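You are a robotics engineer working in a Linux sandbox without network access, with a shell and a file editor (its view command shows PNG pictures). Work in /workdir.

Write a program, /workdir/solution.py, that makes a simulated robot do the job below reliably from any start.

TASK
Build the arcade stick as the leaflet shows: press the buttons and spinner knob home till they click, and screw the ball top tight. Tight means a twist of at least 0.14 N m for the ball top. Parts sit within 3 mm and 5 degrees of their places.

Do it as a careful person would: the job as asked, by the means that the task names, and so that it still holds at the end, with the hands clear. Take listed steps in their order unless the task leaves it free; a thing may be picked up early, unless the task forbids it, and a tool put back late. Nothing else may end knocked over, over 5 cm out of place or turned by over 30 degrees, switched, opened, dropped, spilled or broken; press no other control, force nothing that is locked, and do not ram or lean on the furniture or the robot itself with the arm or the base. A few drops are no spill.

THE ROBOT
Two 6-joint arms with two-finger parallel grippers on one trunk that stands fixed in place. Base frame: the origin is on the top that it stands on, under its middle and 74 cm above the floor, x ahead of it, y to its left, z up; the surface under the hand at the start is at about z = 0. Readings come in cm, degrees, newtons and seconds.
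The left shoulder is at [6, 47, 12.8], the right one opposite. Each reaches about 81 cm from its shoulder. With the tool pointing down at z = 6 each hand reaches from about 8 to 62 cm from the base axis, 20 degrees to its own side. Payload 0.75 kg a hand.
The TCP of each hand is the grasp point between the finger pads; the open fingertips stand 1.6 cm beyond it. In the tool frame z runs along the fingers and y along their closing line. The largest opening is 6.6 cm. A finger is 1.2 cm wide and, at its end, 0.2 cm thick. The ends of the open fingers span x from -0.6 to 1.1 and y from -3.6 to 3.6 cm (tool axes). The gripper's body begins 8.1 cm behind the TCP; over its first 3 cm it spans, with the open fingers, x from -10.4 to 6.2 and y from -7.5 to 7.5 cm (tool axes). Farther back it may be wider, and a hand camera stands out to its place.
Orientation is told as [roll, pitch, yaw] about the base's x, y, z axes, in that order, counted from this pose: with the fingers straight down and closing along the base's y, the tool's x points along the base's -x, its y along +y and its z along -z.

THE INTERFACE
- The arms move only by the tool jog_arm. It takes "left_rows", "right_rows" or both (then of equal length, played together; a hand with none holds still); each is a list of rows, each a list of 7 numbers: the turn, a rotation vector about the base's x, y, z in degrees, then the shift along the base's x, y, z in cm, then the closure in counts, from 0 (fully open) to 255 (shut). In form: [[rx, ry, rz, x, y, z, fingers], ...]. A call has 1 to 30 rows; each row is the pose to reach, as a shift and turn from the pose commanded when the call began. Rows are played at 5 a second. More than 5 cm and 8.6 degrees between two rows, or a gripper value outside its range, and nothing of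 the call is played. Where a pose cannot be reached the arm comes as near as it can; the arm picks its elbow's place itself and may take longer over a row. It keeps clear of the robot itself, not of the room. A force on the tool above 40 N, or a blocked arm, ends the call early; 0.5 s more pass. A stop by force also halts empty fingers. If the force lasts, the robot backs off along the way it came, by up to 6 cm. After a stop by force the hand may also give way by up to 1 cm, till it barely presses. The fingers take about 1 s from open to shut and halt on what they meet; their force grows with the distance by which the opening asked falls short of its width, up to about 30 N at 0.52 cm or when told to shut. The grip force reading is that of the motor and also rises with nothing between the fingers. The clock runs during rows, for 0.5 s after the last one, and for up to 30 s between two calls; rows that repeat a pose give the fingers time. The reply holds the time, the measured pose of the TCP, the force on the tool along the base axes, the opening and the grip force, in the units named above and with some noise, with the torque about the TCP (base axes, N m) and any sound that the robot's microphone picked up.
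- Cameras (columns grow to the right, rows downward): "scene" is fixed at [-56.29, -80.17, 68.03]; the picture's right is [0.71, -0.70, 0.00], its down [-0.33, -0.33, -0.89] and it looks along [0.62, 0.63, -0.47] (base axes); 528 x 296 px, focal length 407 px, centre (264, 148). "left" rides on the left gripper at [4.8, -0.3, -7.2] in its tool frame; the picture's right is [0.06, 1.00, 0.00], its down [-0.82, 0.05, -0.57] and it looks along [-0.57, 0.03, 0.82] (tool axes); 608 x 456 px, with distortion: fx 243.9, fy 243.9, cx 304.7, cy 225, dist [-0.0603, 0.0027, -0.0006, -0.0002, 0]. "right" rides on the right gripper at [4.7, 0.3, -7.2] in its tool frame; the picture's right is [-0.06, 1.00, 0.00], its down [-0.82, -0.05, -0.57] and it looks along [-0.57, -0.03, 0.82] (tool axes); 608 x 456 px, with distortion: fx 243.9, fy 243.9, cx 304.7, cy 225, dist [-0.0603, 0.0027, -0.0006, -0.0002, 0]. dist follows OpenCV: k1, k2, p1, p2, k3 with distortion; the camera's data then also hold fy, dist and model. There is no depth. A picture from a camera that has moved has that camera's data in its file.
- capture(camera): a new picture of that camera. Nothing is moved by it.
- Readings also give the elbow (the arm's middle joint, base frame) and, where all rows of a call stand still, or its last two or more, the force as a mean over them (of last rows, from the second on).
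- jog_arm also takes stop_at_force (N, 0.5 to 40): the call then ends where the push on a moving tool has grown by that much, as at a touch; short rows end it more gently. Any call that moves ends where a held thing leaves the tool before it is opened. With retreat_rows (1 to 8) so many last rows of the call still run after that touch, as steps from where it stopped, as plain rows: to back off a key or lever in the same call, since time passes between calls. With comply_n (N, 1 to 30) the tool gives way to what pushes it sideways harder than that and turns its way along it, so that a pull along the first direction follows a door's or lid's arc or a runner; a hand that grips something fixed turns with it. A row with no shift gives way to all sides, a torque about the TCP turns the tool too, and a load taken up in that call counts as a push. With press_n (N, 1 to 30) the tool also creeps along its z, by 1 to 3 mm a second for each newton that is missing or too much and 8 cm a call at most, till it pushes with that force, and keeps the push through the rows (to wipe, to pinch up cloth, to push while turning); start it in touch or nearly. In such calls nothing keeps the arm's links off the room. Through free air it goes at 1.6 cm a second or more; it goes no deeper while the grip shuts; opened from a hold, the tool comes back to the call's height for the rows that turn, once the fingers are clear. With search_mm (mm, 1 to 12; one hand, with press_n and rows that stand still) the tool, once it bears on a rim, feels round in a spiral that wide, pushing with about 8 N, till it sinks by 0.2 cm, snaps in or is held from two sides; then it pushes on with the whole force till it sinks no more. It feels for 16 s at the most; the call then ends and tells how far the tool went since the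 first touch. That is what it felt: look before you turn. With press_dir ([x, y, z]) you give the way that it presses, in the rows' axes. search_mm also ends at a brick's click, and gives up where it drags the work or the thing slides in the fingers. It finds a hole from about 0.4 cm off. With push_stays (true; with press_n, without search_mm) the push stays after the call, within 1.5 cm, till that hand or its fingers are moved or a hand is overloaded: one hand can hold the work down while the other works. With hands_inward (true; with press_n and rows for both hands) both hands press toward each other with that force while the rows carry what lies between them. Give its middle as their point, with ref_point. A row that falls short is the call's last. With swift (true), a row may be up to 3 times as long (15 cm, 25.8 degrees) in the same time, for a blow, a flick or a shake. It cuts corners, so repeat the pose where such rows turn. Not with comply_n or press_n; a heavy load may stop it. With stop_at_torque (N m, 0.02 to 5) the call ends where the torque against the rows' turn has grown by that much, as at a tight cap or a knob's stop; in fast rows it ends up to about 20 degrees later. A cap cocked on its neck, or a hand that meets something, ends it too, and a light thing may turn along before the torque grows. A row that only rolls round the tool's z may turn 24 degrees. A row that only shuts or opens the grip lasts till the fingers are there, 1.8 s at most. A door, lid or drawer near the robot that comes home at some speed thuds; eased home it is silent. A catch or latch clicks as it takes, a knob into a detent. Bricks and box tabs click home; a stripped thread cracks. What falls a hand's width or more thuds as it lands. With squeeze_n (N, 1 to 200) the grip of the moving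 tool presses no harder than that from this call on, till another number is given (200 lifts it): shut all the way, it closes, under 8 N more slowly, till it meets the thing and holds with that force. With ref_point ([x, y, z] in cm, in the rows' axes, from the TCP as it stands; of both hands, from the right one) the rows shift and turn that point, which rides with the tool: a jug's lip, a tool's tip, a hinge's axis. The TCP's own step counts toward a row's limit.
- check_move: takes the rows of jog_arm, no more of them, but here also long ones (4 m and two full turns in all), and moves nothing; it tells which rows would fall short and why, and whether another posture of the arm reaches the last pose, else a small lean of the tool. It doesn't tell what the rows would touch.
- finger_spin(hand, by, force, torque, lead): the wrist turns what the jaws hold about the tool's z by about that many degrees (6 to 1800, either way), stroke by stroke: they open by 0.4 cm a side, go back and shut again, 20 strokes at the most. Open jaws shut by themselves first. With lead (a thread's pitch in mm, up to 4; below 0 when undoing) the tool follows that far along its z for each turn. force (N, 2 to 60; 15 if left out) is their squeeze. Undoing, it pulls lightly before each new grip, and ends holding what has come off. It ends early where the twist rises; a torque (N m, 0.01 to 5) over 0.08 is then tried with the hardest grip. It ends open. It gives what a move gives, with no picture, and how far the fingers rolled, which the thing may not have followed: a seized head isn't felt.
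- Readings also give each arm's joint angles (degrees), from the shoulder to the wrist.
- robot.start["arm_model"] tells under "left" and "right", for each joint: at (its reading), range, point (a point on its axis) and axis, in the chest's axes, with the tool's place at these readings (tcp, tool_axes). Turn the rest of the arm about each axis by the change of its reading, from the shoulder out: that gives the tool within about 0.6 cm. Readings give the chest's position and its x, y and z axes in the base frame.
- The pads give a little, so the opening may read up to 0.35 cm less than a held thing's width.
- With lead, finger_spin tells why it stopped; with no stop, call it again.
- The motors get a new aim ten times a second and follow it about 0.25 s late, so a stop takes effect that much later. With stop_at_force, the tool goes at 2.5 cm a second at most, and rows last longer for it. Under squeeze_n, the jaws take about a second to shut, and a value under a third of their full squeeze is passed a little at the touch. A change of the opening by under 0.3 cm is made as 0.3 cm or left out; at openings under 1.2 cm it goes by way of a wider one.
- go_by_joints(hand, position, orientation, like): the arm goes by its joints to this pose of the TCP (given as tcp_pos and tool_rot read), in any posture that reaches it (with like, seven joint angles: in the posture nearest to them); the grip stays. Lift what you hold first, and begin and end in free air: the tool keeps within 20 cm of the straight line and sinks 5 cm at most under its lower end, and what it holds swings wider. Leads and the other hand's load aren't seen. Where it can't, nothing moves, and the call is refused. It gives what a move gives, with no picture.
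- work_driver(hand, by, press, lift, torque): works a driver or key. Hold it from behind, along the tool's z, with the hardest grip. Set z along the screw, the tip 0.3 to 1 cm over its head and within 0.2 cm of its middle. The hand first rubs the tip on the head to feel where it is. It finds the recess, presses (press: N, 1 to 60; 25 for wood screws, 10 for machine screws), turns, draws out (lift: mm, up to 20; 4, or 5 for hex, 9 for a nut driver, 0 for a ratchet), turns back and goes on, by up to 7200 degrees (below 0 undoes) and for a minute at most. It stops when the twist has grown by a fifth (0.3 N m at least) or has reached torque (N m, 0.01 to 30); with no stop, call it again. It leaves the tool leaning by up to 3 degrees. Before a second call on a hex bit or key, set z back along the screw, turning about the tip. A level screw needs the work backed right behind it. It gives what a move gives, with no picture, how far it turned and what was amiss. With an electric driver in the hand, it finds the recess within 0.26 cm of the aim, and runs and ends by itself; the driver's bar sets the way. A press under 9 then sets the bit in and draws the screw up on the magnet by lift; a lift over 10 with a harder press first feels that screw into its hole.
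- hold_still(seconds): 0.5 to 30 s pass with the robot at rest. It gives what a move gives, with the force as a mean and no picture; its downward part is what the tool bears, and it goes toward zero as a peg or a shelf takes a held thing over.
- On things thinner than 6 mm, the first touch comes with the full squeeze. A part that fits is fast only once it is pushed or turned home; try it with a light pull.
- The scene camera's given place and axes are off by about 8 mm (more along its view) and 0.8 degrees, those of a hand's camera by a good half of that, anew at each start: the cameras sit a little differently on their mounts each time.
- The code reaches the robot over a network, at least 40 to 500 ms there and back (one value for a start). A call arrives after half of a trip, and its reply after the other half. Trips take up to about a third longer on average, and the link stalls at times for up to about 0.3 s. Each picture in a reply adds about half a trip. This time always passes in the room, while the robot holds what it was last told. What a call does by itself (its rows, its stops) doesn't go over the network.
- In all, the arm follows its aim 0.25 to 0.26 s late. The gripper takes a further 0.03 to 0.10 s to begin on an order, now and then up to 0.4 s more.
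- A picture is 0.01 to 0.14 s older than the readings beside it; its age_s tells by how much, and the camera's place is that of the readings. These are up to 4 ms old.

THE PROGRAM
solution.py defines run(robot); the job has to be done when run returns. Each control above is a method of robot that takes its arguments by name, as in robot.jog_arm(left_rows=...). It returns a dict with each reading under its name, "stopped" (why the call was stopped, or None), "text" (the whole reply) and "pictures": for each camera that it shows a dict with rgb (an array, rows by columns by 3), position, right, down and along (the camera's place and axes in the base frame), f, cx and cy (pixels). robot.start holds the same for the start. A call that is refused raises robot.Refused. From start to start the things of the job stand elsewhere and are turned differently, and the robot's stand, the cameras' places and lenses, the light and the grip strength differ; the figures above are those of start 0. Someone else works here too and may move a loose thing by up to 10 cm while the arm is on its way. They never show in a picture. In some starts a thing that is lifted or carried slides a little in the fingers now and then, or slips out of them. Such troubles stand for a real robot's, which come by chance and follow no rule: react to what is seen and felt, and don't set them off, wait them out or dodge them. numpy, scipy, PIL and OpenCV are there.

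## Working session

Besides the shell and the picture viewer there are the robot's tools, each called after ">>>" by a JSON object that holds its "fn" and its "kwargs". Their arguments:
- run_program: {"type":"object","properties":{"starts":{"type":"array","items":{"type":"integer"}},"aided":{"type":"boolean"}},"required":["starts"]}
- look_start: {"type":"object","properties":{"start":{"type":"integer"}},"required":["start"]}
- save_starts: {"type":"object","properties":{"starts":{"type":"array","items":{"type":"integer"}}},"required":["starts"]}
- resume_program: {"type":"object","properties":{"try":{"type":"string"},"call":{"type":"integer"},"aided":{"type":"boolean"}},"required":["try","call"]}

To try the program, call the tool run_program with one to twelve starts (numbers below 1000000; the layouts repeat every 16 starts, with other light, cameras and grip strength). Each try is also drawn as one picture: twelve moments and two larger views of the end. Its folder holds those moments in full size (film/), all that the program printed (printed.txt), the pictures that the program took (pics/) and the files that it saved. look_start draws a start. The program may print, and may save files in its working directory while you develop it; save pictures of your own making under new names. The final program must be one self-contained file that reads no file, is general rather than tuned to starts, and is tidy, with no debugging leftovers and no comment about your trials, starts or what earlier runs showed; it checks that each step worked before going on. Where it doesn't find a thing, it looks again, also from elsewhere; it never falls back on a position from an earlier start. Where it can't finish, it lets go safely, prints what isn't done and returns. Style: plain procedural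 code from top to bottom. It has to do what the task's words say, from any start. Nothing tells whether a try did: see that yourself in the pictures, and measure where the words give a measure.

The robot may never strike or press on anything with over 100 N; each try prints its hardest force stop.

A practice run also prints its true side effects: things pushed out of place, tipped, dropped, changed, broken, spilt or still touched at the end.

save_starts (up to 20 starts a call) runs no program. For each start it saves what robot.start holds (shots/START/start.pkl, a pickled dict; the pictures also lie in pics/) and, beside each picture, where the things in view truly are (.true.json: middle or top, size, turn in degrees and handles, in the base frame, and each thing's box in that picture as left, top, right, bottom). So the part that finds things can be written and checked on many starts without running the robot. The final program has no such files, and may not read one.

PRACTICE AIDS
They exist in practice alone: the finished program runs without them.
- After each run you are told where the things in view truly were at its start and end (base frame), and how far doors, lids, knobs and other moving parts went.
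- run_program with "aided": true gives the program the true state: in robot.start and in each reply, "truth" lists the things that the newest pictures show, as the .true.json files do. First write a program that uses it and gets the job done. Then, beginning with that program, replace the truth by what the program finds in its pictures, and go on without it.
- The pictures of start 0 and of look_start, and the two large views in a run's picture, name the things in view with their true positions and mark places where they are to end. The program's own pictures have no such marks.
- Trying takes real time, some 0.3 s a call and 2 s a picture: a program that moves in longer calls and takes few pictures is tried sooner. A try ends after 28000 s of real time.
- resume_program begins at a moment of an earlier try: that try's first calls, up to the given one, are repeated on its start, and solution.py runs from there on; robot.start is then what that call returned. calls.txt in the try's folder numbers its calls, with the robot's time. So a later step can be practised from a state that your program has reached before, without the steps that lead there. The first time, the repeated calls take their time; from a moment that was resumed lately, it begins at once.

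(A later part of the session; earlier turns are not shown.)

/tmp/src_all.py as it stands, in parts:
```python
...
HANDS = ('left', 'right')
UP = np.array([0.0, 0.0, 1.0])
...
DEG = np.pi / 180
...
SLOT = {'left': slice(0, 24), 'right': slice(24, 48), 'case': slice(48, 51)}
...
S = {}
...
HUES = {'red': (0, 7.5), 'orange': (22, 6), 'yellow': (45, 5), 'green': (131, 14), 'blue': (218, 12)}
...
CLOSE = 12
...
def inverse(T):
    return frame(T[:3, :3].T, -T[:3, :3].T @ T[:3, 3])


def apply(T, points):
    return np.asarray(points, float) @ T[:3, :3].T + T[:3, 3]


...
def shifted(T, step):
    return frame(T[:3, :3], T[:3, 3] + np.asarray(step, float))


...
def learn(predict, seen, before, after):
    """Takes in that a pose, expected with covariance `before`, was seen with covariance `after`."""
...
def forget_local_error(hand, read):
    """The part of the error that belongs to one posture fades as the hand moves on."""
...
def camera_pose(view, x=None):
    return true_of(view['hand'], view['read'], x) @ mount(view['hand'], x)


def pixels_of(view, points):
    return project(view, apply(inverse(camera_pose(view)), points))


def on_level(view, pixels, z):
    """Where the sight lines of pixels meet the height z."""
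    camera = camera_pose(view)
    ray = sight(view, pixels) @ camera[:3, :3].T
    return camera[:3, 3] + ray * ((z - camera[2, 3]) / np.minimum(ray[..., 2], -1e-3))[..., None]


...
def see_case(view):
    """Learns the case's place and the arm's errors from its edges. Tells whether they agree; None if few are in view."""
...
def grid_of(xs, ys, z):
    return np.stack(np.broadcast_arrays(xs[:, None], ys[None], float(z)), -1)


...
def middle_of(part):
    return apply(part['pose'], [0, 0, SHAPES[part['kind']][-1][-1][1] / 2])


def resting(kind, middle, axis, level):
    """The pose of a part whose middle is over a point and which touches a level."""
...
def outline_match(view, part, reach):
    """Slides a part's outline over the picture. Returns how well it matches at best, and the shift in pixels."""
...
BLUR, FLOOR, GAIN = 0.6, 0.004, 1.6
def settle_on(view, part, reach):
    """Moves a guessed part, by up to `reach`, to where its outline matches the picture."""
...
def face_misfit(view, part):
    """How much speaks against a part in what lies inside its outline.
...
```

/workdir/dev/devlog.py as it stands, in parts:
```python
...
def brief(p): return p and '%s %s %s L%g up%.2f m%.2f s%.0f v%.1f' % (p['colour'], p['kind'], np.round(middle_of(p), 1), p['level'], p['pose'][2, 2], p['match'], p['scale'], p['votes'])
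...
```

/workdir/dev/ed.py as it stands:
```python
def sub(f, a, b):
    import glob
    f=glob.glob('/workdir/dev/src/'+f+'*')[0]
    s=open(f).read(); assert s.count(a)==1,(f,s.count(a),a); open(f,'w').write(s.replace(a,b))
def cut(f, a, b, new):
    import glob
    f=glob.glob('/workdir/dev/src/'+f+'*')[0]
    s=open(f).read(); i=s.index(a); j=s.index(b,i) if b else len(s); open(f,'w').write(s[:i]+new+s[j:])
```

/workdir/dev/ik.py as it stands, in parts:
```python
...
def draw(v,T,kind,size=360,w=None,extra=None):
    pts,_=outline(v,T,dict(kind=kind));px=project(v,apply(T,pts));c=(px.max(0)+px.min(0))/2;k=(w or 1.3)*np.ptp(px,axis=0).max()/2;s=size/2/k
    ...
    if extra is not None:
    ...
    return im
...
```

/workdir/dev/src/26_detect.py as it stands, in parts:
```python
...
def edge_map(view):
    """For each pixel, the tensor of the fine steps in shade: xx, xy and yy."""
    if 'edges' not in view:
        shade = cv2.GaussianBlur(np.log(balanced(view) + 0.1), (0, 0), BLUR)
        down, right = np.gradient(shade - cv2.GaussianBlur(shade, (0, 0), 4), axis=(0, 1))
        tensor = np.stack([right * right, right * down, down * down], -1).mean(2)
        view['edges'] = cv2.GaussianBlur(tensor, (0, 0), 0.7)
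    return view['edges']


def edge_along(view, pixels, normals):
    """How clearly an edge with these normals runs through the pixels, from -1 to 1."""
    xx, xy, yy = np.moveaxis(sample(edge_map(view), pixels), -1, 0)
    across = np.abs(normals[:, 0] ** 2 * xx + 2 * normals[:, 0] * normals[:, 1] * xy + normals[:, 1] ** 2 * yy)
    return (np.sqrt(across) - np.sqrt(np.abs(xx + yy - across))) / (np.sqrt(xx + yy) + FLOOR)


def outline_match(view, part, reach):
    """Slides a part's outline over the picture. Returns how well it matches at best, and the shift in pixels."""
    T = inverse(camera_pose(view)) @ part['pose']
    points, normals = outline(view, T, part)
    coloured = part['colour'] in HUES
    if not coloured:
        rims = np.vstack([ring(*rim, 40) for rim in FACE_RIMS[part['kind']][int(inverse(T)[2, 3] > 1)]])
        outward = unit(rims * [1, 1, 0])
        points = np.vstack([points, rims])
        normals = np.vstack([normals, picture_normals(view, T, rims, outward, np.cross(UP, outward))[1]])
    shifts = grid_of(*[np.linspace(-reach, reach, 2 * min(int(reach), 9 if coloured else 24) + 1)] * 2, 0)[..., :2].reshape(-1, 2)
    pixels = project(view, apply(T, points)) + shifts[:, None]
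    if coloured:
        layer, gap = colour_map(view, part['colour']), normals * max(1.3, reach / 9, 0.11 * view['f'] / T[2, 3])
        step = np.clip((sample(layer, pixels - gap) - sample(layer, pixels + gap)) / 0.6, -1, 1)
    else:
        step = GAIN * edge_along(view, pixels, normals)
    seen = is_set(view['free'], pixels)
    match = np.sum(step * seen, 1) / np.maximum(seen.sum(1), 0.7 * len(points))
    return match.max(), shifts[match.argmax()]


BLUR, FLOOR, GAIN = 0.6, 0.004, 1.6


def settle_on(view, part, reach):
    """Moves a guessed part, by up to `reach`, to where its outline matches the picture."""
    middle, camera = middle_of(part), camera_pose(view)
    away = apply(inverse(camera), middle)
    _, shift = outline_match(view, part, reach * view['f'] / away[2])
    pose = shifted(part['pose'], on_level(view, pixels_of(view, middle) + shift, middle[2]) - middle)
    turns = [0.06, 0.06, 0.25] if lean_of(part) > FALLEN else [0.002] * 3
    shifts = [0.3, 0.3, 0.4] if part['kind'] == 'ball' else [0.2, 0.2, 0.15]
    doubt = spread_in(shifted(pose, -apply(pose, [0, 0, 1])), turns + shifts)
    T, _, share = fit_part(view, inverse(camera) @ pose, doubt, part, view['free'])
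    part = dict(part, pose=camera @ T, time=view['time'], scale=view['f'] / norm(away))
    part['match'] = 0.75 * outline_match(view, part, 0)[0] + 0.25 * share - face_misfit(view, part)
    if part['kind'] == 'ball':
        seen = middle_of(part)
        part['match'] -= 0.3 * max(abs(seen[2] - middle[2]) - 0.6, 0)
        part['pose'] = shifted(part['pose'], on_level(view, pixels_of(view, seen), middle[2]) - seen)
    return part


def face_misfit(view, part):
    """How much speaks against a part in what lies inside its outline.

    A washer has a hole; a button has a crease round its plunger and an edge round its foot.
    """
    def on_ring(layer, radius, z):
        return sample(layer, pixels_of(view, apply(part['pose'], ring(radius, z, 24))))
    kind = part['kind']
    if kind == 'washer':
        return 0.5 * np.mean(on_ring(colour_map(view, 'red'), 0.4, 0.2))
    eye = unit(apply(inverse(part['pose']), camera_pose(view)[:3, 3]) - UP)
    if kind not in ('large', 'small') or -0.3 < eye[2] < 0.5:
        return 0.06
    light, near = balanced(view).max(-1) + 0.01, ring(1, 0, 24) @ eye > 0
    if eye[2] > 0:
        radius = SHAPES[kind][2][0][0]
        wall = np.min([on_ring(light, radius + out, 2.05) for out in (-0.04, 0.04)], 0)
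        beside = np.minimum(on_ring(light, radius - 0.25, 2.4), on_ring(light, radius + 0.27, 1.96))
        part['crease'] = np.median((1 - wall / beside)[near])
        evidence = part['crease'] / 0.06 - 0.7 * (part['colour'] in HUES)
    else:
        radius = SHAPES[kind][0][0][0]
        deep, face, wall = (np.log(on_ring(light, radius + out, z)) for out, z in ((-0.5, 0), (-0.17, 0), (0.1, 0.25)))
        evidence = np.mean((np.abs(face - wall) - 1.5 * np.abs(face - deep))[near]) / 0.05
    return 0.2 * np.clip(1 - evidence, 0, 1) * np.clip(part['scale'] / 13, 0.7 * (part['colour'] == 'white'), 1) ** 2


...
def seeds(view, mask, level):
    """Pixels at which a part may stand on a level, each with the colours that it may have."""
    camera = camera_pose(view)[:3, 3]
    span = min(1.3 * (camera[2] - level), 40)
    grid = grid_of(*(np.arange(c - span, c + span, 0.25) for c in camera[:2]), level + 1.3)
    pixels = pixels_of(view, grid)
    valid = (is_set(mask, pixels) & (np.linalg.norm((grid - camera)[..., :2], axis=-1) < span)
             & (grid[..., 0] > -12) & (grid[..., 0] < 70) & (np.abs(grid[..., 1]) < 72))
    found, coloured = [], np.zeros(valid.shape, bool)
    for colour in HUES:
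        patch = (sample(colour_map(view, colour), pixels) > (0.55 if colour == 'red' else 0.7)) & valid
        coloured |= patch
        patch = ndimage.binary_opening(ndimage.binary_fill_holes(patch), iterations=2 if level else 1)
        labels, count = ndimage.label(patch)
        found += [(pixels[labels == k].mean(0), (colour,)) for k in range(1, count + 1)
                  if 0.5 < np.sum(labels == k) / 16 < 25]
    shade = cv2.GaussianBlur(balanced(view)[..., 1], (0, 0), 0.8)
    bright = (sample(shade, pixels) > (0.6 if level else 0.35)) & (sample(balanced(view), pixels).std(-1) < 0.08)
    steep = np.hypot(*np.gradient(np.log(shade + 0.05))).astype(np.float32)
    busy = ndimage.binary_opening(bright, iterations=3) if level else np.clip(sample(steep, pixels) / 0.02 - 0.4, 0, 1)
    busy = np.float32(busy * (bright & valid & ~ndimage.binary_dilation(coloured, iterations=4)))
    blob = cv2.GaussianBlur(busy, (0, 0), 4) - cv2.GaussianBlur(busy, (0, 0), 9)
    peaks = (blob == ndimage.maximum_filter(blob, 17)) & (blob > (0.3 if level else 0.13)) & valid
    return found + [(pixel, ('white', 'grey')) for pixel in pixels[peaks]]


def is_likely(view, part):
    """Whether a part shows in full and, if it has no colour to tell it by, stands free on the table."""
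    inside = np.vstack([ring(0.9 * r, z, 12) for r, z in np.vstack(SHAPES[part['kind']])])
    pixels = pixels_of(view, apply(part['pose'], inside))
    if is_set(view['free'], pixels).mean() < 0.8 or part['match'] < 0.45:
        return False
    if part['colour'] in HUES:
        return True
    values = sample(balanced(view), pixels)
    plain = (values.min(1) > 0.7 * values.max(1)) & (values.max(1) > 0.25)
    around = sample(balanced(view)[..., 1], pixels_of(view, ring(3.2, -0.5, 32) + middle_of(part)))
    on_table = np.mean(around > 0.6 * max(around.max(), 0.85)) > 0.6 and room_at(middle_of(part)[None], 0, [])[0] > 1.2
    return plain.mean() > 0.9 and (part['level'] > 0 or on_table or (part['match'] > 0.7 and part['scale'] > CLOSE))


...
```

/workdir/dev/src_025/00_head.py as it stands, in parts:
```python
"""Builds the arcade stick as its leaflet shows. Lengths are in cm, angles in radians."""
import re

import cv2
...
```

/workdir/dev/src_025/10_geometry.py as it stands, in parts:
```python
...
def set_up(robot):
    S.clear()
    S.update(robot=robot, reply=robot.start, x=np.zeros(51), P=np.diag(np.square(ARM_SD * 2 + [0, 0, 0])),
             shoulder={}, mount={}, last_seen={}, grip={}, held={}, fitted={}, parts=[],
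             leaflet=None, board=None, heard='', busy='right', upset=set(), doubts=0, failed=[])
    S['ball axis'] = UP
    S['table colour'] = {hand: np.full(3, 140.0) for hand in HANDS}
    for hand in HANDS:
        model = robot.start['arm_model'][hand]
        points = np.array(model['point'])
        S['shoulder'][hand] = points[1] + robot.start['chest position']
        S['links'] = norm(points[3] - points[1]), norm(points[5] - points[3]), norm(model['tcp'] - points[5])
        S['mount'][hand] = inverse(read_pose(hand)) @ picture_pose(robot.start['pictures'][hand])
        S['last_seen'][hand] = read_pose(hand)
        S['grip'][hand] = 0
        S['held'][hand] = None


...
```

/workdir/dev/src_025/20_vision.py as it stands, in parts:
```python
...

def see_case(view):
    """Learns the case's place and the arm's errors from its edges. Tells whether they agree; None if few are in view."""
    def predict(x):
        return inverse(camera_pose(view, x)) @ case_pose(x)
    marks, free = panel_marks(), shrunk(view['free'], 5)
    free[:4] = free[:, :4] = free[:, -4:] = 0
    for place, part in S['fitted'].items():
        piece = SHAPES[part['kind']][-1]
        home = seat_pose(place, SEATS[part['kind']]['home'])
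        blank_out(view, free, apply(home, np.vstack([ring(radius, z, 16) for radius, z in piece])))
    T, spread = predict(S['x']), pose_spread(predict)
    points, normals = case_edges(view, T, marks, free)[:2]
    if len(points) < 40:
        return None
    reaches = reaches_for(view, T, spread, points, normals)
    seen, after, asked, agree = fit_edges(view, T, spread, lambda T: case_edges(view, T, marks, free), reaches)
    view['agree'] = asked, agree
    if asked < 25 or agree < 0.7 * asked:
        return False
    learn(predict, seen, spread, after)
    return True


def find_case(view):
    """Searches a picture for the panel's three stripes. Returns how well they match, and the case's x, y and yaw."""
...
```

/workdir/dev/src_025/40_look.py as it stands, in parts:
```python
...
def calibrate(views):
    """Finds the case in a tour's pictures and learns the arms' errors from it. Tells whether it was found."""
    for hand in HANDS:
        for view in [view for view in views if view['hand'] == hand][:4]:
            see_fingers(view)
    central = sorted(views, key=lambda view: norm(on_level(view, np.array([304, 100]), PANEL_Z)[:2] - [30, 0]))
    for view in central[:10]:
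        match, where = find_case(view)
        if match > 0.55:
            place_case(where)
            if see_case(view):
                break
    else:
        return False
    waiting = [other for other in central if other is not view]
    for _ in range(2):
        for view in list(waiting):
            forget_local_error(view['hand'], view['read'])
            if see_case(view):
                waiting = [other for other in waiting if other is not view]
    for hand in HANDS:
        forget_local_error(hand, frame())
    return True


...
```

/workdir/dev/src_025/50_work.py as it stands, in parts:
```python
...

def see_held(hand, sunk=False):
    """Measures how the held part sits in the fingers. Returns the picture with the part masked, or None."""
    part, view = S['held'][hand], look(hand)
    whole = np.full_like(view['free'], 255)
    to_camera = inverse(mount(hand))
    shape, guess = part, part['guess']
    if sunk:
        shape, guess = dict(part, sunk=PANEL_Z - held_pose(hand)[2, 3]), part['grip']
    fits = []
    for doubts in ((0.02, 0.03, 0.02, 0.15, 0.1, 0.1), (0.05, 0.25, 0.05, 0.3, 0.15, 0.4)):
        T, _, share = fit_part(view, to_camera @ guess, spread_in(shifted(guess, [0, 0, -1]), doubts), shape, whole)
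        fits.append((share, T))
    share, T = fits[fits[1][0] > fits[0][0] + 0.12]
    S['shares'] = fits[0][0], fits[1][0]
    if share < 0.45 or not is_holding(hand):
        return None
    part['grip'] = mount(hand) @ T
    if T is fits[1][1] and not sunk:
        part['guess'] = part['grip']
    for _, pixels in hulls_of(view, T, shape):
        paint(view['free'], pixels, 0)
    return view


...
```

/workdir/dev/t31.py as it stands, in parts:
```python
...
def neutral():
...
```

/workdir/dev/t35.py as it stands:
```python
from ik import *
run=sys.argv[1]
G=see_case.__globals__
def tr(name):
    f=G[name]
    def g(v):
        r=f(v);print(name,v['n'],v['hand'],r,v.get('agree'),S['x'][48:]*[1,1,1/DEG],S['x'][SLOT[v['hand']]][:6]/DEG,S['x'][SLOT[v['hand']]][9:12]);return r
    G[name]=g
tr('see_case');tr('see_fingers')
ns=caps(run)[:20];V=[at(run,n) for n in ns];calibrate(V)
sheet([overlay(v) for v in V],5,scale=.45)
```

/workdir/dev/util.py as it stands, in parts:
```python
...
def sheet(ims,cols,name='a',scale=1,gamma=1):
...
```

```bash
cd /workdir/dev; export OMP_NUM_THREADS=1; python - <<'E'
from ed import *
sub('26',"(0, 0), BLUR)","(0, 0), 0.6)")
sub('26',"+ FLOOR)","+ 0.004)")
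sub('26',"GAIN * edge_along","1.6 * edge_along")
sub('26',"BLUR, FLOOR, GAIN = 0.6, 0.004, 1.6\n\n\n","")
sub('26',"(part['match'] > 0.7 and part['scale'] > CLOSE)","(part['match'] > 0.55 and part['scale'] > CLOSE)")
sub('26',"""    shifts = grid_of(*[np.linspace(-reach, reach, 2 * min(int(reach), 9 if coloured else 24) + 1)] * 2, 0)[..., :2].reshape(-1, 2)
""","""    steps = np.linspace(-reach, reach, 2 * min(int(reach), 9 if coloured else 30) + 1)
    shifts = grid_of(steps, steps, 0)[..., :2].reshape(-1, 2)
""")
sub('26',"evidence = part['crease'] / 0.06 - 0.7 * (part['colour'] in HUES)","evidence = part['crease'] / 0.06 - 0.7 * (part['colour'] in HUES or part['scale'] > CLOSE)")
sub('20',"def see_case(view):","def see_case(view, least=0.7):")
sub('20',"agree < 0.7 * asked:\n        return False\n    learn(predict, seen, spread, after)\n    return True\n\n\ndef find_case","""agree < least * asked:
        return False
    learn(predict, seen, spread, after)
    return True


def catch_case(view):
    \"\"\"Sees the case with a hand whose errors are still unknown, from several guesses of those of its wrist.\"\"\"
    wrist, before = np.arange(51)[SLOT[view['hand']]][3:5], S['x']
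    for guess in sorted(itertools.product(np.array([0, -4, 4, -8, 8]) * DEG, repeat=2), key=norm):
        S['x'] = before.copy()
        S['x'][wrist] += guess
        if see_case(view, 0.85):
            return True
    S['x'] = before
    return False


def find_case""")
sub('00',"import re\n","import itertools\nimport re\n")
cut('40',"    waiting = [other for other in central","    for hand in HANDS:\n        forget_local","""    caught, used = {view['hand']}, {view['time']}
    for view in central + central:
        if view['time'] not in used:
            forget_local_error(view['hand'], view['read'])
            if see_case(view) if view['hand'] in caught else catch_case(view):
                caught.add(view['hand'])
                used.add(view['time'])
""")
E
sed -i "s/^tr('see_case')/tr('catch_case');tr('see_case')/; s/def g(v):/def g(v,*a):/; s/r=f(v);/r=f(v,*a);/" t35.py; python t35.py 025_start44 | tail -n +9 | cut -c1-150 | head -50
cat > t36.py <<'E'
from t31 import *
for v,k,c,px in neutral():
    if (v['run'],v['n'])==('025_start44',475):
        part=dict(kind=k,colour='white',level=0,pose=resting(k,[0,0,0],UP,0));m=middle_of(part)
        part=dict(part,pose=shifted(part['pose'],on_level(v,px,m[2])-m))
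        sc=v['f']/apply(inverse(camera_pose(v)),middle_of(part))[2]
        mm,sh=outline_match(v,part,1.9*sc);print(mm,sh,sc)
        p0=dict(part,pose=shifted(part['pose'],on_level(v,pixels_of(v,middle_of(part))+sh,m[2])-middle_of(part)))
        p=settle_on(v,part,1.9);print(brief(p),outline_match(v,p0,0),outline_match(v,p0,4),outline_match(v,p,0))
        sheet([draw(v,inverse(camera_pose(v))@q['pose'],k,w=1.8) for q in(part,p0,p)],3)
E
python t36.py
```

```text
see_case 15 left True (386, 383) [ 32.83  10.92 266.91] [ 0.14 -0.05 -0.01 -2.56  0.8   0.04] [0.01 0.   0.04]
see_case 38 right False (193, 90) [ 32.83  10.92 266.91] [0. 0. 0. 0. 0. 0.] [0. 0. 0.]
see_case 38 right False (240, 68) [ 32.83  10.92 266.91] [ 0.  0.  0.  0. -4.  0.] [0. 0. 0.]
see_case 38 right False (193, 93) [ 32.83  10.92 266.91] [0. 0. 0. 0. 4. 0.] [0. 0. 0.]
see_case 38 right False (193, 93) [ 32.83  10.92 266.91] [ 0.  0.  0. -4.  0.  0.] [0. 0. 0.]
see_case 38 right False (220, 32) [ 32.83  10.92 266.91] [0. 0. 0. 4. 0. 0.] [0. 0. 0.]
see_case 38 right False (263, 52) [ 32.83  10.92 266.91] [ 0.  0.  0. -4. -4.  0.] [0. 0. 0.]
see_case 38 right True (160, 160) [ 32.9   11.06 268.49] [ 0.08  0.11  0.04 -2.87  4.44  1.13] [-0.01  0.01  0.01]
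catch_case 38 right True (160, 160) [ 32.9   11.06 268.49] [ 0.08  0.11  0.04 -2.87  4.44  1.13] [-0.01  0.01  0.01]
see_case 36 right True (223, 223) [ 32.98  11.1  268.01] [ 0.14  0.15  0.03 -2.98  4.36  1.6 ] [-0.01  0.    0.04]
see_case 17 left True (266, 266) [ 33.13  11.04 267.62] [ 0.65  0.11 -0.1  -3.    0.74 -0.26] [ 0.02 -0.    0.16]
see_case 34 right True (304, 302) [ 33.22  11.18 267.2 ] [ 0.07  0.32 -0.15 -2.69  4.31  2.34] [-0.02 -0.04 -0.01]
see_case 13 left True (212, 212) [ 32.9   11.27 267.56] [ 0.48 -0.18  0.03 -3.01  1.07 -0.37] [ 0.03  0.05 -0.04]
see_case 11 left True (115, 113) [ 32.86  11.19 267.63] [ 0.29 -0.18 -0.04 -2.91  0.96 -0.61] [0.02 0.08 0.02]
see_case 32 right True (375, 363) [ 32.81  11.34 267.45] [ 0.86  0.32  0.21 -2.91  3.87  2.89] [-0.03 -0.19  0.2 ]
see_case 19 left True (257, 257) [ 32.82  11.38 267.43] [ 0.33 -0.24 -0.34 -2.95  1.43 -0.4 ] [ 0.04  0.16 -0.14]
see_case 40 right True (100, 96) [ 32.85  11.43 267.48] [ 0.82  0.67  0.38 -2.87  3.62  2.82] [-0.03 -0.17  0.31]
see_case 42 right True (354, 337) [ 32.87  11.39 267.53] [ 0.64  0.45  0.5  -2.79  3.65  2.63] [-0.02 -0.13  0.29]
see_case 21 left True (325, 322) [ 32.85  11.37 267.56] [ 0.33  0.02 -0.4  -2.9   1.42 -0.52] [ 0.03  0.15 -0.15]
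see_case 23 left True (221, 217) [ 32.86  11.36 267.55] [ 0.31  0.   -0.22 -2.85  1.3  -0.51] [ 0.03  0.15 -0.11]
see_case 44 right None None [ 32.86  11.36 267.55] [ 0.65  0.44  0.5  -2.79  3.66  2.62] [-0.02 -0.15  0.28]
see_case 30 right None None [ 32.86  11.36 267.55] [ 0.65  0.44  0.5  -2.79  3.66  2.62] [-0.02 -0.15  0.28]
see_case 9 left True (99, 95) [ 32.88  11.37 267.53] [ 0.32 -0.01 -0.26 -2.84  1.35 -0.49] [ 0.03  0.14 -0.13]
see_case 5 left None None [ 32.88  11.37 267.53] [ 0.32 -0.01 -0.26 -2.84  1.35 -0.49] [ 0.03  0.14 -0.13]
see_case 26 right None None [ 32.88  11.37 267.53] [ 0.64  0.44  0.5  -2.79  3.65  2.62] [-0.02 -0.14  0.29]
see_case 7 left None None [ 32.88  11.37 267.53] [ 0.32 -0.01 -0.26 -2.84  1.35 -0.49] [ 0.03  0.14 -0.13]
see_case 28 right None None [ 32.88  11.37 267.53] [ 0.64  0.44  0.5  -2.79  3.65  2.62] [-0.02 -0.14  0.29]
see_case 44 right None None [ 32.88  11.37 267.53] [ 0.64  0.44  0.5  -2.79  3.65  2.62] [-0.02 -0.14  0.29]
see_case 30 right None None [ 32.88  11.37 267.53] [ 0.64  0.44  0.5  -2.79  3.65  2.62] [-0.02 -0.14  0.29]
see_case 5 left None None [ 32.88  11.37 267.53] [ 0.32 -0.01 -0.26 -2.84  1.35 -0.49] [ 0.03  0.14 -0.13]
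see_case 26 right None None [ 32.88  11.37 267.53] [ 0.64  0.44  0.5  -2.79  3.65  2.62] [-0.02 -0.14  0.29]
see_case 7 left None None [ 32.88  11.37 267.53] [ 0.32 -0.01 -0.26 -2.84  1.35 -0.49] [ 0.03  0.14 -0.13]
see_case 28 right None None [ 32.88  11.37 267.53] [ 0.64  0.44  0.5  -2.79  3.65  2.62] [-0.02 -0.14  0.29]
0.7652852016844798 [-1.21  2.42] 19.106629154773906
white small [11.7 24.4  1.2] L0 up1.00 m0.40 s18 (np.float64(0.7691823545792718), array([0., 0.])) (np.float64(0.7709363105730412), array([1., 0.])) (np.float64(0.6492793768086135), array([0., 0.]))
```

View /workdir/pics/a.png

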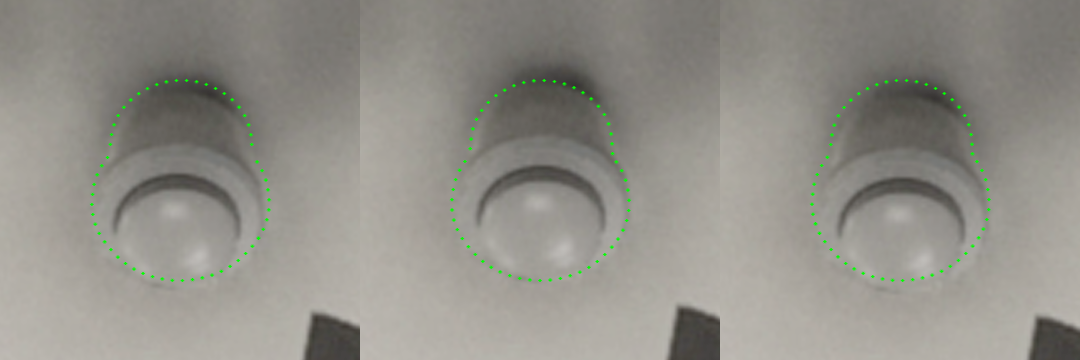

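```bash
cd /workdir/dev; export OMP_NUM_THREADS=1; python - <<'E'
from ed import *
sub('26',"""    _, shift = outline_match(view, part, reach * view['f'] / away[2])
""","""    slid, shift = outline_match(view, part, reach * view['f'] / away[2])
""")
sub('26',"""    part['match'] = 0.75 * outline_match(view, part, 0)[0] + 0.25 * share - face_misfit(view, part)
""","""    match = outline_match(view, part, 0)[0]
    if part['colour'] not in HUES and match < slid - 0.03:
        part['pose'], match = pose, slid
    part['match'] = 0.75 * match + 0.25 * share - face_misfit(view, part)
""")
sub('26',"patch = ndimage.binary_opening(ndimage.binary_fill_holes(patch), iterations=2 if level else 1)","patch = ndimage.binary_fill_holes(patch if level else ndimage.binary_closing(patch))\n        patch = ndimage.binary_opening(patch, iterations=2 if level else 1)")
E
time python t24.py; time python t24.py -u
```

```text
0 0_1 497 small 143 -> orange small [51.9  8.6  1.3] L0 up0.11 m0.81 s18 True
1 5_32 277 large 180 -> green large [ 26.9 -22.    1.4] L0 up-0.81 m0.85 s23 True
2 5_32 280 large 180 -> green large [ 26.4 -21.7   1.5] L0 up-0.81 m0.88 s20 True
3 5_32 282 large 180 -> grey knob [ 26.4 -21.8   0.7] L0 up1.00 m1.18 s19 False
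4 5_35 551 sleeve 0 noseed -> white small [-0.4 28.2  1.2] L0 up1.00 m0.24 s16 False
5 5_39 433 sleeve 0 -> red sleeve [33.9 50.9  1.2] L0 up1.00 m0.87 s13 False
6 5_40 662 washer 0 noseed -> grey knob [43.2 37.2  0.9] L0 up1.00 m0.68 s10 False
7 5_44 50 large 0 -> yellow large [ 24.9 -33.5   1.6] L0 up0.08 m0.40 s15 False
8 5_47 656 knob 0 -> white small [12.6 26.9  1.2] L0 up1.00 m0.71 s17 True
601 good 9 bad 2 noseed {'larger': [0.79, 0.82, 0.88], 'largey': [0.71, 0.84, 0.93], 'largeg': [0.65, 0.76, 0.87], 'largeb': [0.6, 0.75, 0.9], 'smallw': [0.67, 0.79, 0.92], 'smallo': [0.76, 0.84, 0.9], 'knobg': [0.59, 0.64, 0.8], 'washerr': [0.92, 0.99, 1.0], 'ballr': [0.8, 0.85, 0.9], 'sleever': [0.67, 0.8, 0.85]}
0 0_1 497 small 143 -> orange small [51.9  8.6  1.3] L0 up0.11 m0.81 s18 True
1 2_1 582 knob 0 -> white small [14.5 29.2  1.3] L0 up-0.79 m0.77 s17 True
2 2_4 629 knob 0 -> white small [15.9  2.   1.3] L0 up-0.81 m0.66 s18 True
3 5_32 277 large 180 -> green large [ 26.9 -22.    1.4] L0 up-0.81 m0.85 s23 True
4 5_32 280 large 180 -> green large [ 26.4 -21.7   1.5] L0 up-0.81 m0.88 s20 True
5 5_32 282 large 180 -> grey knob [ 26.4 -21.8   0.7] L0 up1.00 m1.18 s19 False
6 5_35 551 sleeve 0 noseed -> white small [ 0.5 27.8  1.4] L0 up-0.80 m0.27 s16 False
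7 5_39 433 sleeve 0 -> red sleeve [33.9 50.9  1.2] L0 up1.00 m0.87 s13 False
8 5_40 662 washer 0 noseed -> grey knob [43.2 37.2  0.9] L0 up1.00 m0.68 s10 False
9 5_40 787 knob 0 -> white small [36.  31.6  1.4] L0 up-0.80 m0.64 s17 True
10 5_41 560 knob 0 -> white small [30.3 22.1  1.3] L0 up-1.00 m0.93 s15 True
11 5_43 462 sleeve 0 -> red sleeve [12.2 17.6  0.6] L0 up-0.00 m0.83 s11 True
12 5_44 50 large 0 -> yellow large [ 24.9 -33.5   1.6] L0 up0.08 m0.59 s15 True
13 5_47 656 knob 0 -> white small [12.6 26.9  1.2] L0 up1.00 m0.71 s17 True
596 good 14 bad 2 noseed {'larger': [0.79, 0.82, 0.88], 'largey': [0.71, 0.84, 0.93], 'largeg': [0.65, 0.76, 0.87], 'largeb': [0.6, 0.75, 0.9], 'smallw': [0.67, 0.79, 0.92], 'smallo': [0.76, 0.84, 0.9], 'knobg': [0.63, 0.66, 0.8], 'washerr': [0.92, 0.99, 1.0], 'ballr': [0.8, 0.85, 0.9], 'sleever': [0.67, 0.8, 0.85]}
real	1m31.288s
user	2m51.960s
sys	0m1.770s

real	1m28.718s
user	2m49.501s
sys	0m1.455s
```

View /workdir/pics/a.png

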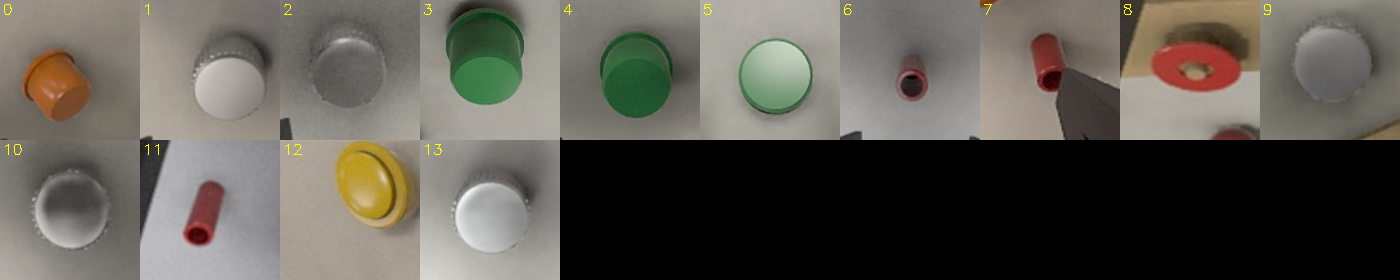

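```bash
cd /workdir/dev; python - <<'E'
from ed import *
sub('26',"0.2 * np.clip(1 - evidence, 0, 1)","0.2 * np.clip(1 - evidence, 0, 1.5 if part['colour'] == 'white' else 1)")
E
cat sm sy; for s in 32 34 35 39 40 41 45 47; do echo "== $s"; grep -B7 -A0 "enter FAIL" /workdir/runs/025_start$s/say.txt | grep -v "choose\|plan_\|pick_up\|=====\|press_home" | cut -c1-250 | sed 's/jog_arm //; s/see_held //' ; done | head -150
```

```text
#!/bin/bash
# sm prefix : one line per run, then the unusual lines
for d in /workdir/runs/$1*; do r=$(basename $d)
echo "## $r ok=$(grep -c '===== OK' $d/say.txt) surveys=$(grep -c ' survey ' $d/say.txt) pickfail=$(grep -c 'pick_up FAIL' $d/say.txt) enterfail=$(grep -c 'enter FAIL' $d/say.txt) turns=$(grep -c plan_turn $d/say.txt)"
/workdir/dev/sy $r 0 99999 ${2:-130} | grep -E 'FAIL|left the tool|leant|Error|thud|look_near|force on|blocked|plan_turn|None inf|refus|short|crack' | grep -v 'keep_case_in_sight ok' | head -${3:-14}
done
#!/bin/bash
# sy run from to : compact log
grep -v '^    [a-z]' /workdir/runs/$1/say.txt | awk -v a=${2:-0} -v b=${3:-99999} '{n=$1+0; if(n>=a&&n<=b||n==0)print}' | sed 's/  */ /g; s/the [a-z]* tool went since the first touch/went/; s/stopped in row [0-9]* ([a-z]* hand)/stop/; s/jog_arm //; s/ [0-9]*s / /' | tr -d "'" | cut -c1-${4:-150}
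== 32
94 208s ok [0.92 0.93] [0.19 0.01 0.72] lean 2.2 ('large', [31.6, -1.1, 10.6], 2)
97 210s ok [0.84 0.86] [0.19 0.02 0.73] lean 0.7 ('large', [31.4, -0.8, 8.0], 0)
       102 {'press_n': 4, 'search_mm': 3} the left tool went since the first touch: [-0.18, 0.46, -0.82] stopped in row 3 (left hand): it sank and bears again, or is held from two sides; the commanded pose is now the measured one
103 226s ok [0.92 0.92] [0.23 0.01 0.64] lean 1.0 ('large', [31.4, -0.8, 6.0], 2)
103 226s enter FAIL [-0.66  0.05  0.97]
--
263 527s look_near ('right', array([13.  , -3.58,  1.12]), 'green')
       273 {} heard: thud stopped in row 21 (right hand): the held thing left the tool; the commanded pose is now the measured one
273 548s travel FAIL right [31.23 -8.   11.27] [ 28.47 -11.34  13.73]
273 548s enter FAIL 0
== 34
90 199s ok [0.88 0.87] [0.34 0.   0.84] lean 2.3 ('large', [34.0, -7.0, 10.5], 2)
93 201s ok [0.94 0.94] [0.34 0.   0.82] lean 0.6 ('large', [34.0, -7.5, 7.2], 0)
       98 {'press_n': 4, 'search_mm': 3} the right tool went since the first touch: [-0.19, -0.6, -0.72] stopped in row 3 (right hand): it sank and bears again, or is held from two sides; the commanded pose is now the measured one
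99 225s ok [0.72 0.94] [ 0.32 -0.01  0.85] lean 11.7 ('large', [33.8, -7.7, 6.2], 9)
99 225s enter FAIL [-0.62  0.27 11.67]
--
379 705s ok [0.85 0.85] [0.27 0.01 1.08] lean 1.1 ('small', [39.8, -3.5, 11.2], 2)
382 708s ok [0.85 0.85] [0.28 0.   1.07] lean 0.4 ('small', [39.2, -4.2, 7.8], 1)
       387 {'press_n': 4, 'search_mm': 3} the right tool went since the first touch: [0.88, 0.16, -0.02]
388 726s ok [0.85 0.86] [0.32 0.01 1.  ] lean 1.7 ('small', [40.3, -3.8, 6.9], 2)
388 726s enter FAIL [0.1  0.91 1.7 ]
392 732s ok [0.82 0.79] [0.31 0.02 1.01] lean 1.4 ('small', [39.7, -4.1, 9.5], 1)
395 734s ok [0.78 0.76] [0.32 0.02 1.01] lean 0.7 ('small', [39.4, -4.1, 8.1], 1)
       400 {'press_n': 4, 'search_mm': 3} the right tool went since the first touch: [-0.22, -0.43, -0.12]
401 758s ok [0.87 0.86] [0.31 0.   0.94] lean 0.3 ('small', [39.3, -4.2, 6.7], 1)
401 758s keep_case_in_sight ok (53, 41)
401 758s enter FAIL [0.05 0.37 0.34]
== 35
260 508s ok [0.88 0.9 ] [0.27 0.   0.93] lean 1.6 ('large', [21.4, -3.1, 10.9], 2)
263 511s ok [0.88 0.87] [0.26 0.   0.98] lean 0.7 ('large', [20.9, -3.3, 7.7], 1)
       268 {'press_n': 4, 'search_mm': 3} the right tool went since the first touch: [1.19, -0.65, -0.06]
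269 530s ok [0.8  0.77] [ 0.28 -0.    0.93] lean 0.5 ('large', [22.1, -3.6, 6.8], 0)
269 530s enter FAIL [0.01 1.35 0.51]
== 39
95 228s ok [0.96 0.96] [ 0.26 -0.    1.11] lean 0.4 ('large', [29.4, 7.4, 9.9], 1)
98 230s ok [0.95 0.96] [ 0.25 -0.01  1.12] lean 0.2 ('large', [28.8, 6.8, 6.9], 1)
       103 {'press_n': 4, 'search_mm': 3} the right tool went since the first touch: [-0.08, 0.1, -0.12]
104 254s ok [1. 1.] [ 0.23 -0.    0.99] lean 2.2 ('large', [29.1, 7.8, 6.9], 4)
104 254s enter FAIL [0.1  0.88 2.15]
--
393 770s ok [0.9  0.89] [ 0.21 -0.01  0.99] lean 0.1 ('small', [35.0, 6.5, 10.4], 1)
396 772s ok [0.9  0.93] [0.24 0.   0.93] lean 0.4 ('small', [34.6, 7.1, 7.2], 1)
       401 {'press_n': 4, 'search_mm': 3} the left tool went since the first touch: [-0.97, -0.41, -0.05]
402 793s ok [0.92 0.93] [0.3  0.   0.84] lean 0.8 ('small', [33.6, 6.3, 6.8], 0)
402 793s enter FAIL [0.11 1.13 0.8 ]
== 40
388 848s ok [0.83 0.86] [ 0.09 -0.02  0.99] lean 1.7 ('large', [36.9, -1.3, 10.9], 2)
391 852s ok [0.92 0.89] [ 0.13 -0.01  0.87] lean 0.5 ('large', [36.1, -1.5, 7.9], 1)
       396 {'press_n': 4, 'search_mm': 3} the right tool went since the first touch: [-0.05, -0.12, 0.08]
397 876s ok [0.89 0.89] [ 0.12 -0.    0.86] lean 1.5 ('large', [36.1, -1.6, 6.1], 2)
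397 876s enter FAIL [-0.66  0.04  1.45]
401 883s ok [0.77 0.86] [-0.1   0.    0.95] lean 2.6 ('large', [36.5, -1.2, 11.5], 13)
404 887s ok [0.89 0.88] [-0.06  0.01  0.9 ] lean 1.0 ('large', [35.8, -2.2, 7.6], 11)
       409 {'press_n': 4, 'search_mm': 3} the right tool went since the first touch: [-0.18, -0.17, -0.36] stopped in row 3 (right hand): it sank and bears again, or is held from two sides; the commanded pose is now the measured one
410 905s ok [0.81 0.89] [-0.15 -0.    0.92] lean 0.7 ('large', [35.9, -2.0, 6.3], 12)
410 905s enter FAIL [-0.4   0.04  0.69]
414 911s ok [0.83 0.88] [-0.18  0.02  0.95] lean 0.9 ('large', [36.2, -1.6, 10.7], 16)
417 914s ok [0.87 0.87] [-0.17  0.    0.93] lean 0.9 ('large', [35.9, -2.0, 8.5], 16)
       422 {'press_n': 4, 'search_mm': 3} the right tool went since the first touch: [-0.09, -0.17, -0.11]
423 939s ok [0.64 0.72] [-0.16 -0.01  0.95] lean 0.3 ('large', [35.8, -2.0, 6.4], 29)
423 939s enter FAIL [-0.51  0.21  0.26]
--
581 1246s ok [0.96 0.96] [0.34 0.01 1.33] lean 1.0 ('small', [46.1, 1.2, 9.1], 1)
584 1248s ok [0.97 0.97] [0.34 0.02 1.28] lean 0.6 ('small', [45.8, 1.9, 7.3], 0)
       589 {'press_n': 4, 'search_mm': 3} the left tool went since the first touch: [-0.09, 0.07, -0.03]
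590 1273s ok [0.94 0.93] [0.34 0.01 1.32] lean 0.9 ('small', [46.4, 1.3, 6.8], 0)
590 1273s enter FAIL [0.07 0.7  0.92]
--
671 1480s ok [0.8  0.78] [0.27 0.   1.03] lean 0.5 ('small', [46.4, -2.0, 8.9], 1)
671 1480s keep_case_in_sight ok (78, 62)
674 1483s ok [0.94 0.93] [0.27 0.01 1.07] lean 0.6 ('small', [45.7, -1.9, 7.6], 1)
       679 {'press_n': 4, 'search_mm': 3} the left tool went since the first touch: [-0.78, 0.68, -0.05]
680 1502s ok [0.92 0.88] [0.27 0.   1.03] lean 1.8 ('small', [45.4, -1.8, 6.8], 1)
680 1502s enter FAIL [0.04 0.44 1.79]
684 1510s ok [0.84 0.77] [ 0.27 -0.01  1.03] lean 1.0 ('small', [46.0, -1.8, 9.2], 3)
687 1512s ok [0.92 0.91] [ 0.29 -0.01  1.02] lean 0.5 ('small', [45.9, -1.9, 7.8], 2)
       692 {'press_n': 4, 'search_mm': 3} the left tool went since the first touch: [0.04, 0.17, -0.61]
693 1537s ok [0.56 0.63] [0.46 0.05 1.07] lean 1.5 ('small', [46.1, -2.2, 6.4], 34)
693 1537s enter FAIL [-0.67  0.59  1.5 ]
697 1544s ok [0.45 0.46] [0.32 0.01 0.97] lean 0.9 ('small', [45.8, -1.7, 10.1], 36)
700 1547s ok [0.47 0.79] [ 0.29 -0.01  0.81] lean 29.9 ('small', [45.7, -1.6, 8.1], 35)
700 1547s enter FAIL 0
== 41
462 929s ok [0.82 0.84] [ 0.31 -0.    1.05] lean 1.4 ('small', [20.4, -6.5, 9.2], 2)
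465 932s ok [0.88 0.88] [0.3  0.   1.05] lean 0.4 ('small', [20.1, -6.5, 7.4], 0)
       470 {'press_n': 4, 'search_mm': 3} the left tool went since the first touch: [-0.04, 0.44, -0.67] stopped in row 3 (left hand): it sank and bears again, or is held from two sides; the commanded pose is now the measured one
471 946s ok [0.87 0.81] [0.19 0.07 0.98] lean 2.0 ('small', [20.1, -6.3, 6.3], 10)
471 946s enter FAIL [-0.45  0.17  1.97]
--
572 1140s ok [0.79 0.8 ] [0.37 0.02 1.11] lean 1.1 ('spinn', [40.5, -1.0, 9.6], 1)
575 1143s ok [0.72 0.76] [0.37 0.02 1.12] lean 0.3 ('spinn', [39.8, -0.7, 9.0], 1)
       580 {'press_n': 4, 'search_mm': 3} the left tool went since the first touch: [-0.66, -0.61, -0.37]
581 1167s ok [0.39 0.81] [ 0.36 -0.01  1.07] lean 18.5 ('spinn', [39.7, -2.0, 7.6], 19)
581 1167s keep_case_in_sight ok None
581 1167s enter FAIL [ 1.11  1.27 18.46]
== 45
348 721s ok [0.87 0.85] [0.03 0.01 0.83] lean 2.7 ('small', [26.4, 0.6, 11.1], 3)
351 724s ok [0.82 0.84] [0.03 0.   0.84] lean 0.3 ('small', [25.7, 0.9, 8.3], 1)
       356 {'press_n': 4, 'search_mm': 3} the left tool went since the first touch: [0.02, -0.03, -0.01]
357 749s ok [0.85 0.86] [0.12 0.02 0.73] lean 0.4 ('small', [25.8, 0.9, 6.0], 1)
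357 749s enter FAIL [-0.69  0.06  0.36]
== 47
466 894s see_hole [0. 0. 1.] 0.68
475 911s ok [0.86 0.86] [0.28 0.   1.09] lean 1.0 ('small', [42.0, 4.1, 9.9], 1)
478 914s ok [0.85 0.87] [0.29 0.   1.06] lean 0.7 ('small', [41.8, 4.3, 7.9], 1)
       483 {'press_n': 4, 'search_mm': 3} the left tool went since the first touch: [0.02, -0.06, -0.72] stopped in row 3 (left hand): it sank and bears again, or is held from two sides; the commanded pose is now the measured one
484 926s ok [0.68 0.81] [ 0.52 -0.01  0.82] lean 0.9 ('small', [41.8, 4.2, 6.0], 7)
484 926s enter FAIL [-0.61  0.13  0.89]
488 932s ok [0.9  0.92] [ 0.27 -0.01  1.08] lean 1.1 ('small', [42.2, 3.9, 10.3], 1)
491 935s ok [0.87 0.9 ] [ 0.3  -0.    1.05] lean 1.0 ('small', [41.7, 4.2, 8.2], 1)
       496 {'press_n': 4, 'search_mm': 3} the left tool went since the first touch: [-0.07, -0.08, -0.68] stopped in row 3 (left hand): it sank and bears again, or is held from two sides; the commanded pose is now the measured one
497 947s ok [0.64 0.79] [ 0.57 -0.02  0.73] lean 0.3 ('small', [41.8, 4.2, 6.2], 8)
497 947s enter FAIL [-0.42  0.18  0.25]
501 953s ok [0.92 0.91] [ 0.29 -0.    1.06] lean 0.3 ('small', [42.2, 4.0, 10.2], 3)
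504 956s ok [0.91 0.89] [ 0.3  -0.    1.04] lean 0.6 ('small', [41.8, 4.2, 8.2], 2)
       509 {'press_n': 4, 'search_mm': 3} the left tool went since the first touch: [-0.21, 0.23, -0.17]
510 979s ok [0.9  0.84] [ 0.17 -0.01  0.96] lean 3.7 ('small', [41.9, 3.9, 6.8], 9)
510 979s enter FAIL [-0.    0.37  3.68]
--
738 1362s see_hole [0. 0. 1.] 0.79
747 1376s ok [0.89 0.91] [0.3  0.   0.68] lean 1.2 ('shaft', [33.6, 16.8, 6.9], 0)
750 1379s ok [0.92 0.92] [0.31 0.   0.68] lean 0.7 ('shaft', [33.6, 16.8, 6.9], 0)
       755 {'press_n': 4, 'search_mm': 3} the left tool went since the first touch: [0.84, 0.42, -0.2]
756 1394s ok [0.94 0.93] [0.3  0.   0.69] lean 0.1 ('shaft', [33.6, 16.8, 6.9], 0)
756 1394s enter FAIL [3.47 1.04 0.07]
760 1399s ok [0.91 0.91] [0.3  0.   0.68] lean 0.3 ('shaft', [33.6, 16.8, 6.9], 0)
763 1402s ok [0.88 0.9 ] [0.3  0.   0.69] lean 1.1 ('shaft', [33.6, 16.8, 6.9], 0)
       768 {'press_n': 4, 'search_mm': 3} the left tool went since the first touch: [-1.41, -0.58, -0.55] stopped in row 3 (left hand): it sank and bears again, or is held from two sides; the commanded pose is now the measured one
769 1419s ok [0.96 0.96] [0.3  0.   0.69] lean 0.5 ('ball ', [32.2, 16.3, 10.2], 80)
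769 1419s enter FAIL [3.12 1.48 0.52]
772 1423s ok [0.93 0.91] [0.3  0.   0.68] lean 0.2 ('shaft', [33.6, 16.8, 6.9], 0)
775 1426s ok [0.88 0.9 ] [0.3  0.   0.68] lean 0.4 ('shaft', [33.6, 16.8, 6.9], 0)
       780 {'press_n': 4, 'search_mm': 3} the left tool went since the first touch: [0.49, 0.7, -0.11]
781 1441s ok [0.91 0.92] [ 0.31 -0.    0.67] lean 0.4 ('shaft', [33.6, 16.8, 6.9], 0)
781 1441s enter FAIL [3.55 0.92 0.4 ]
```

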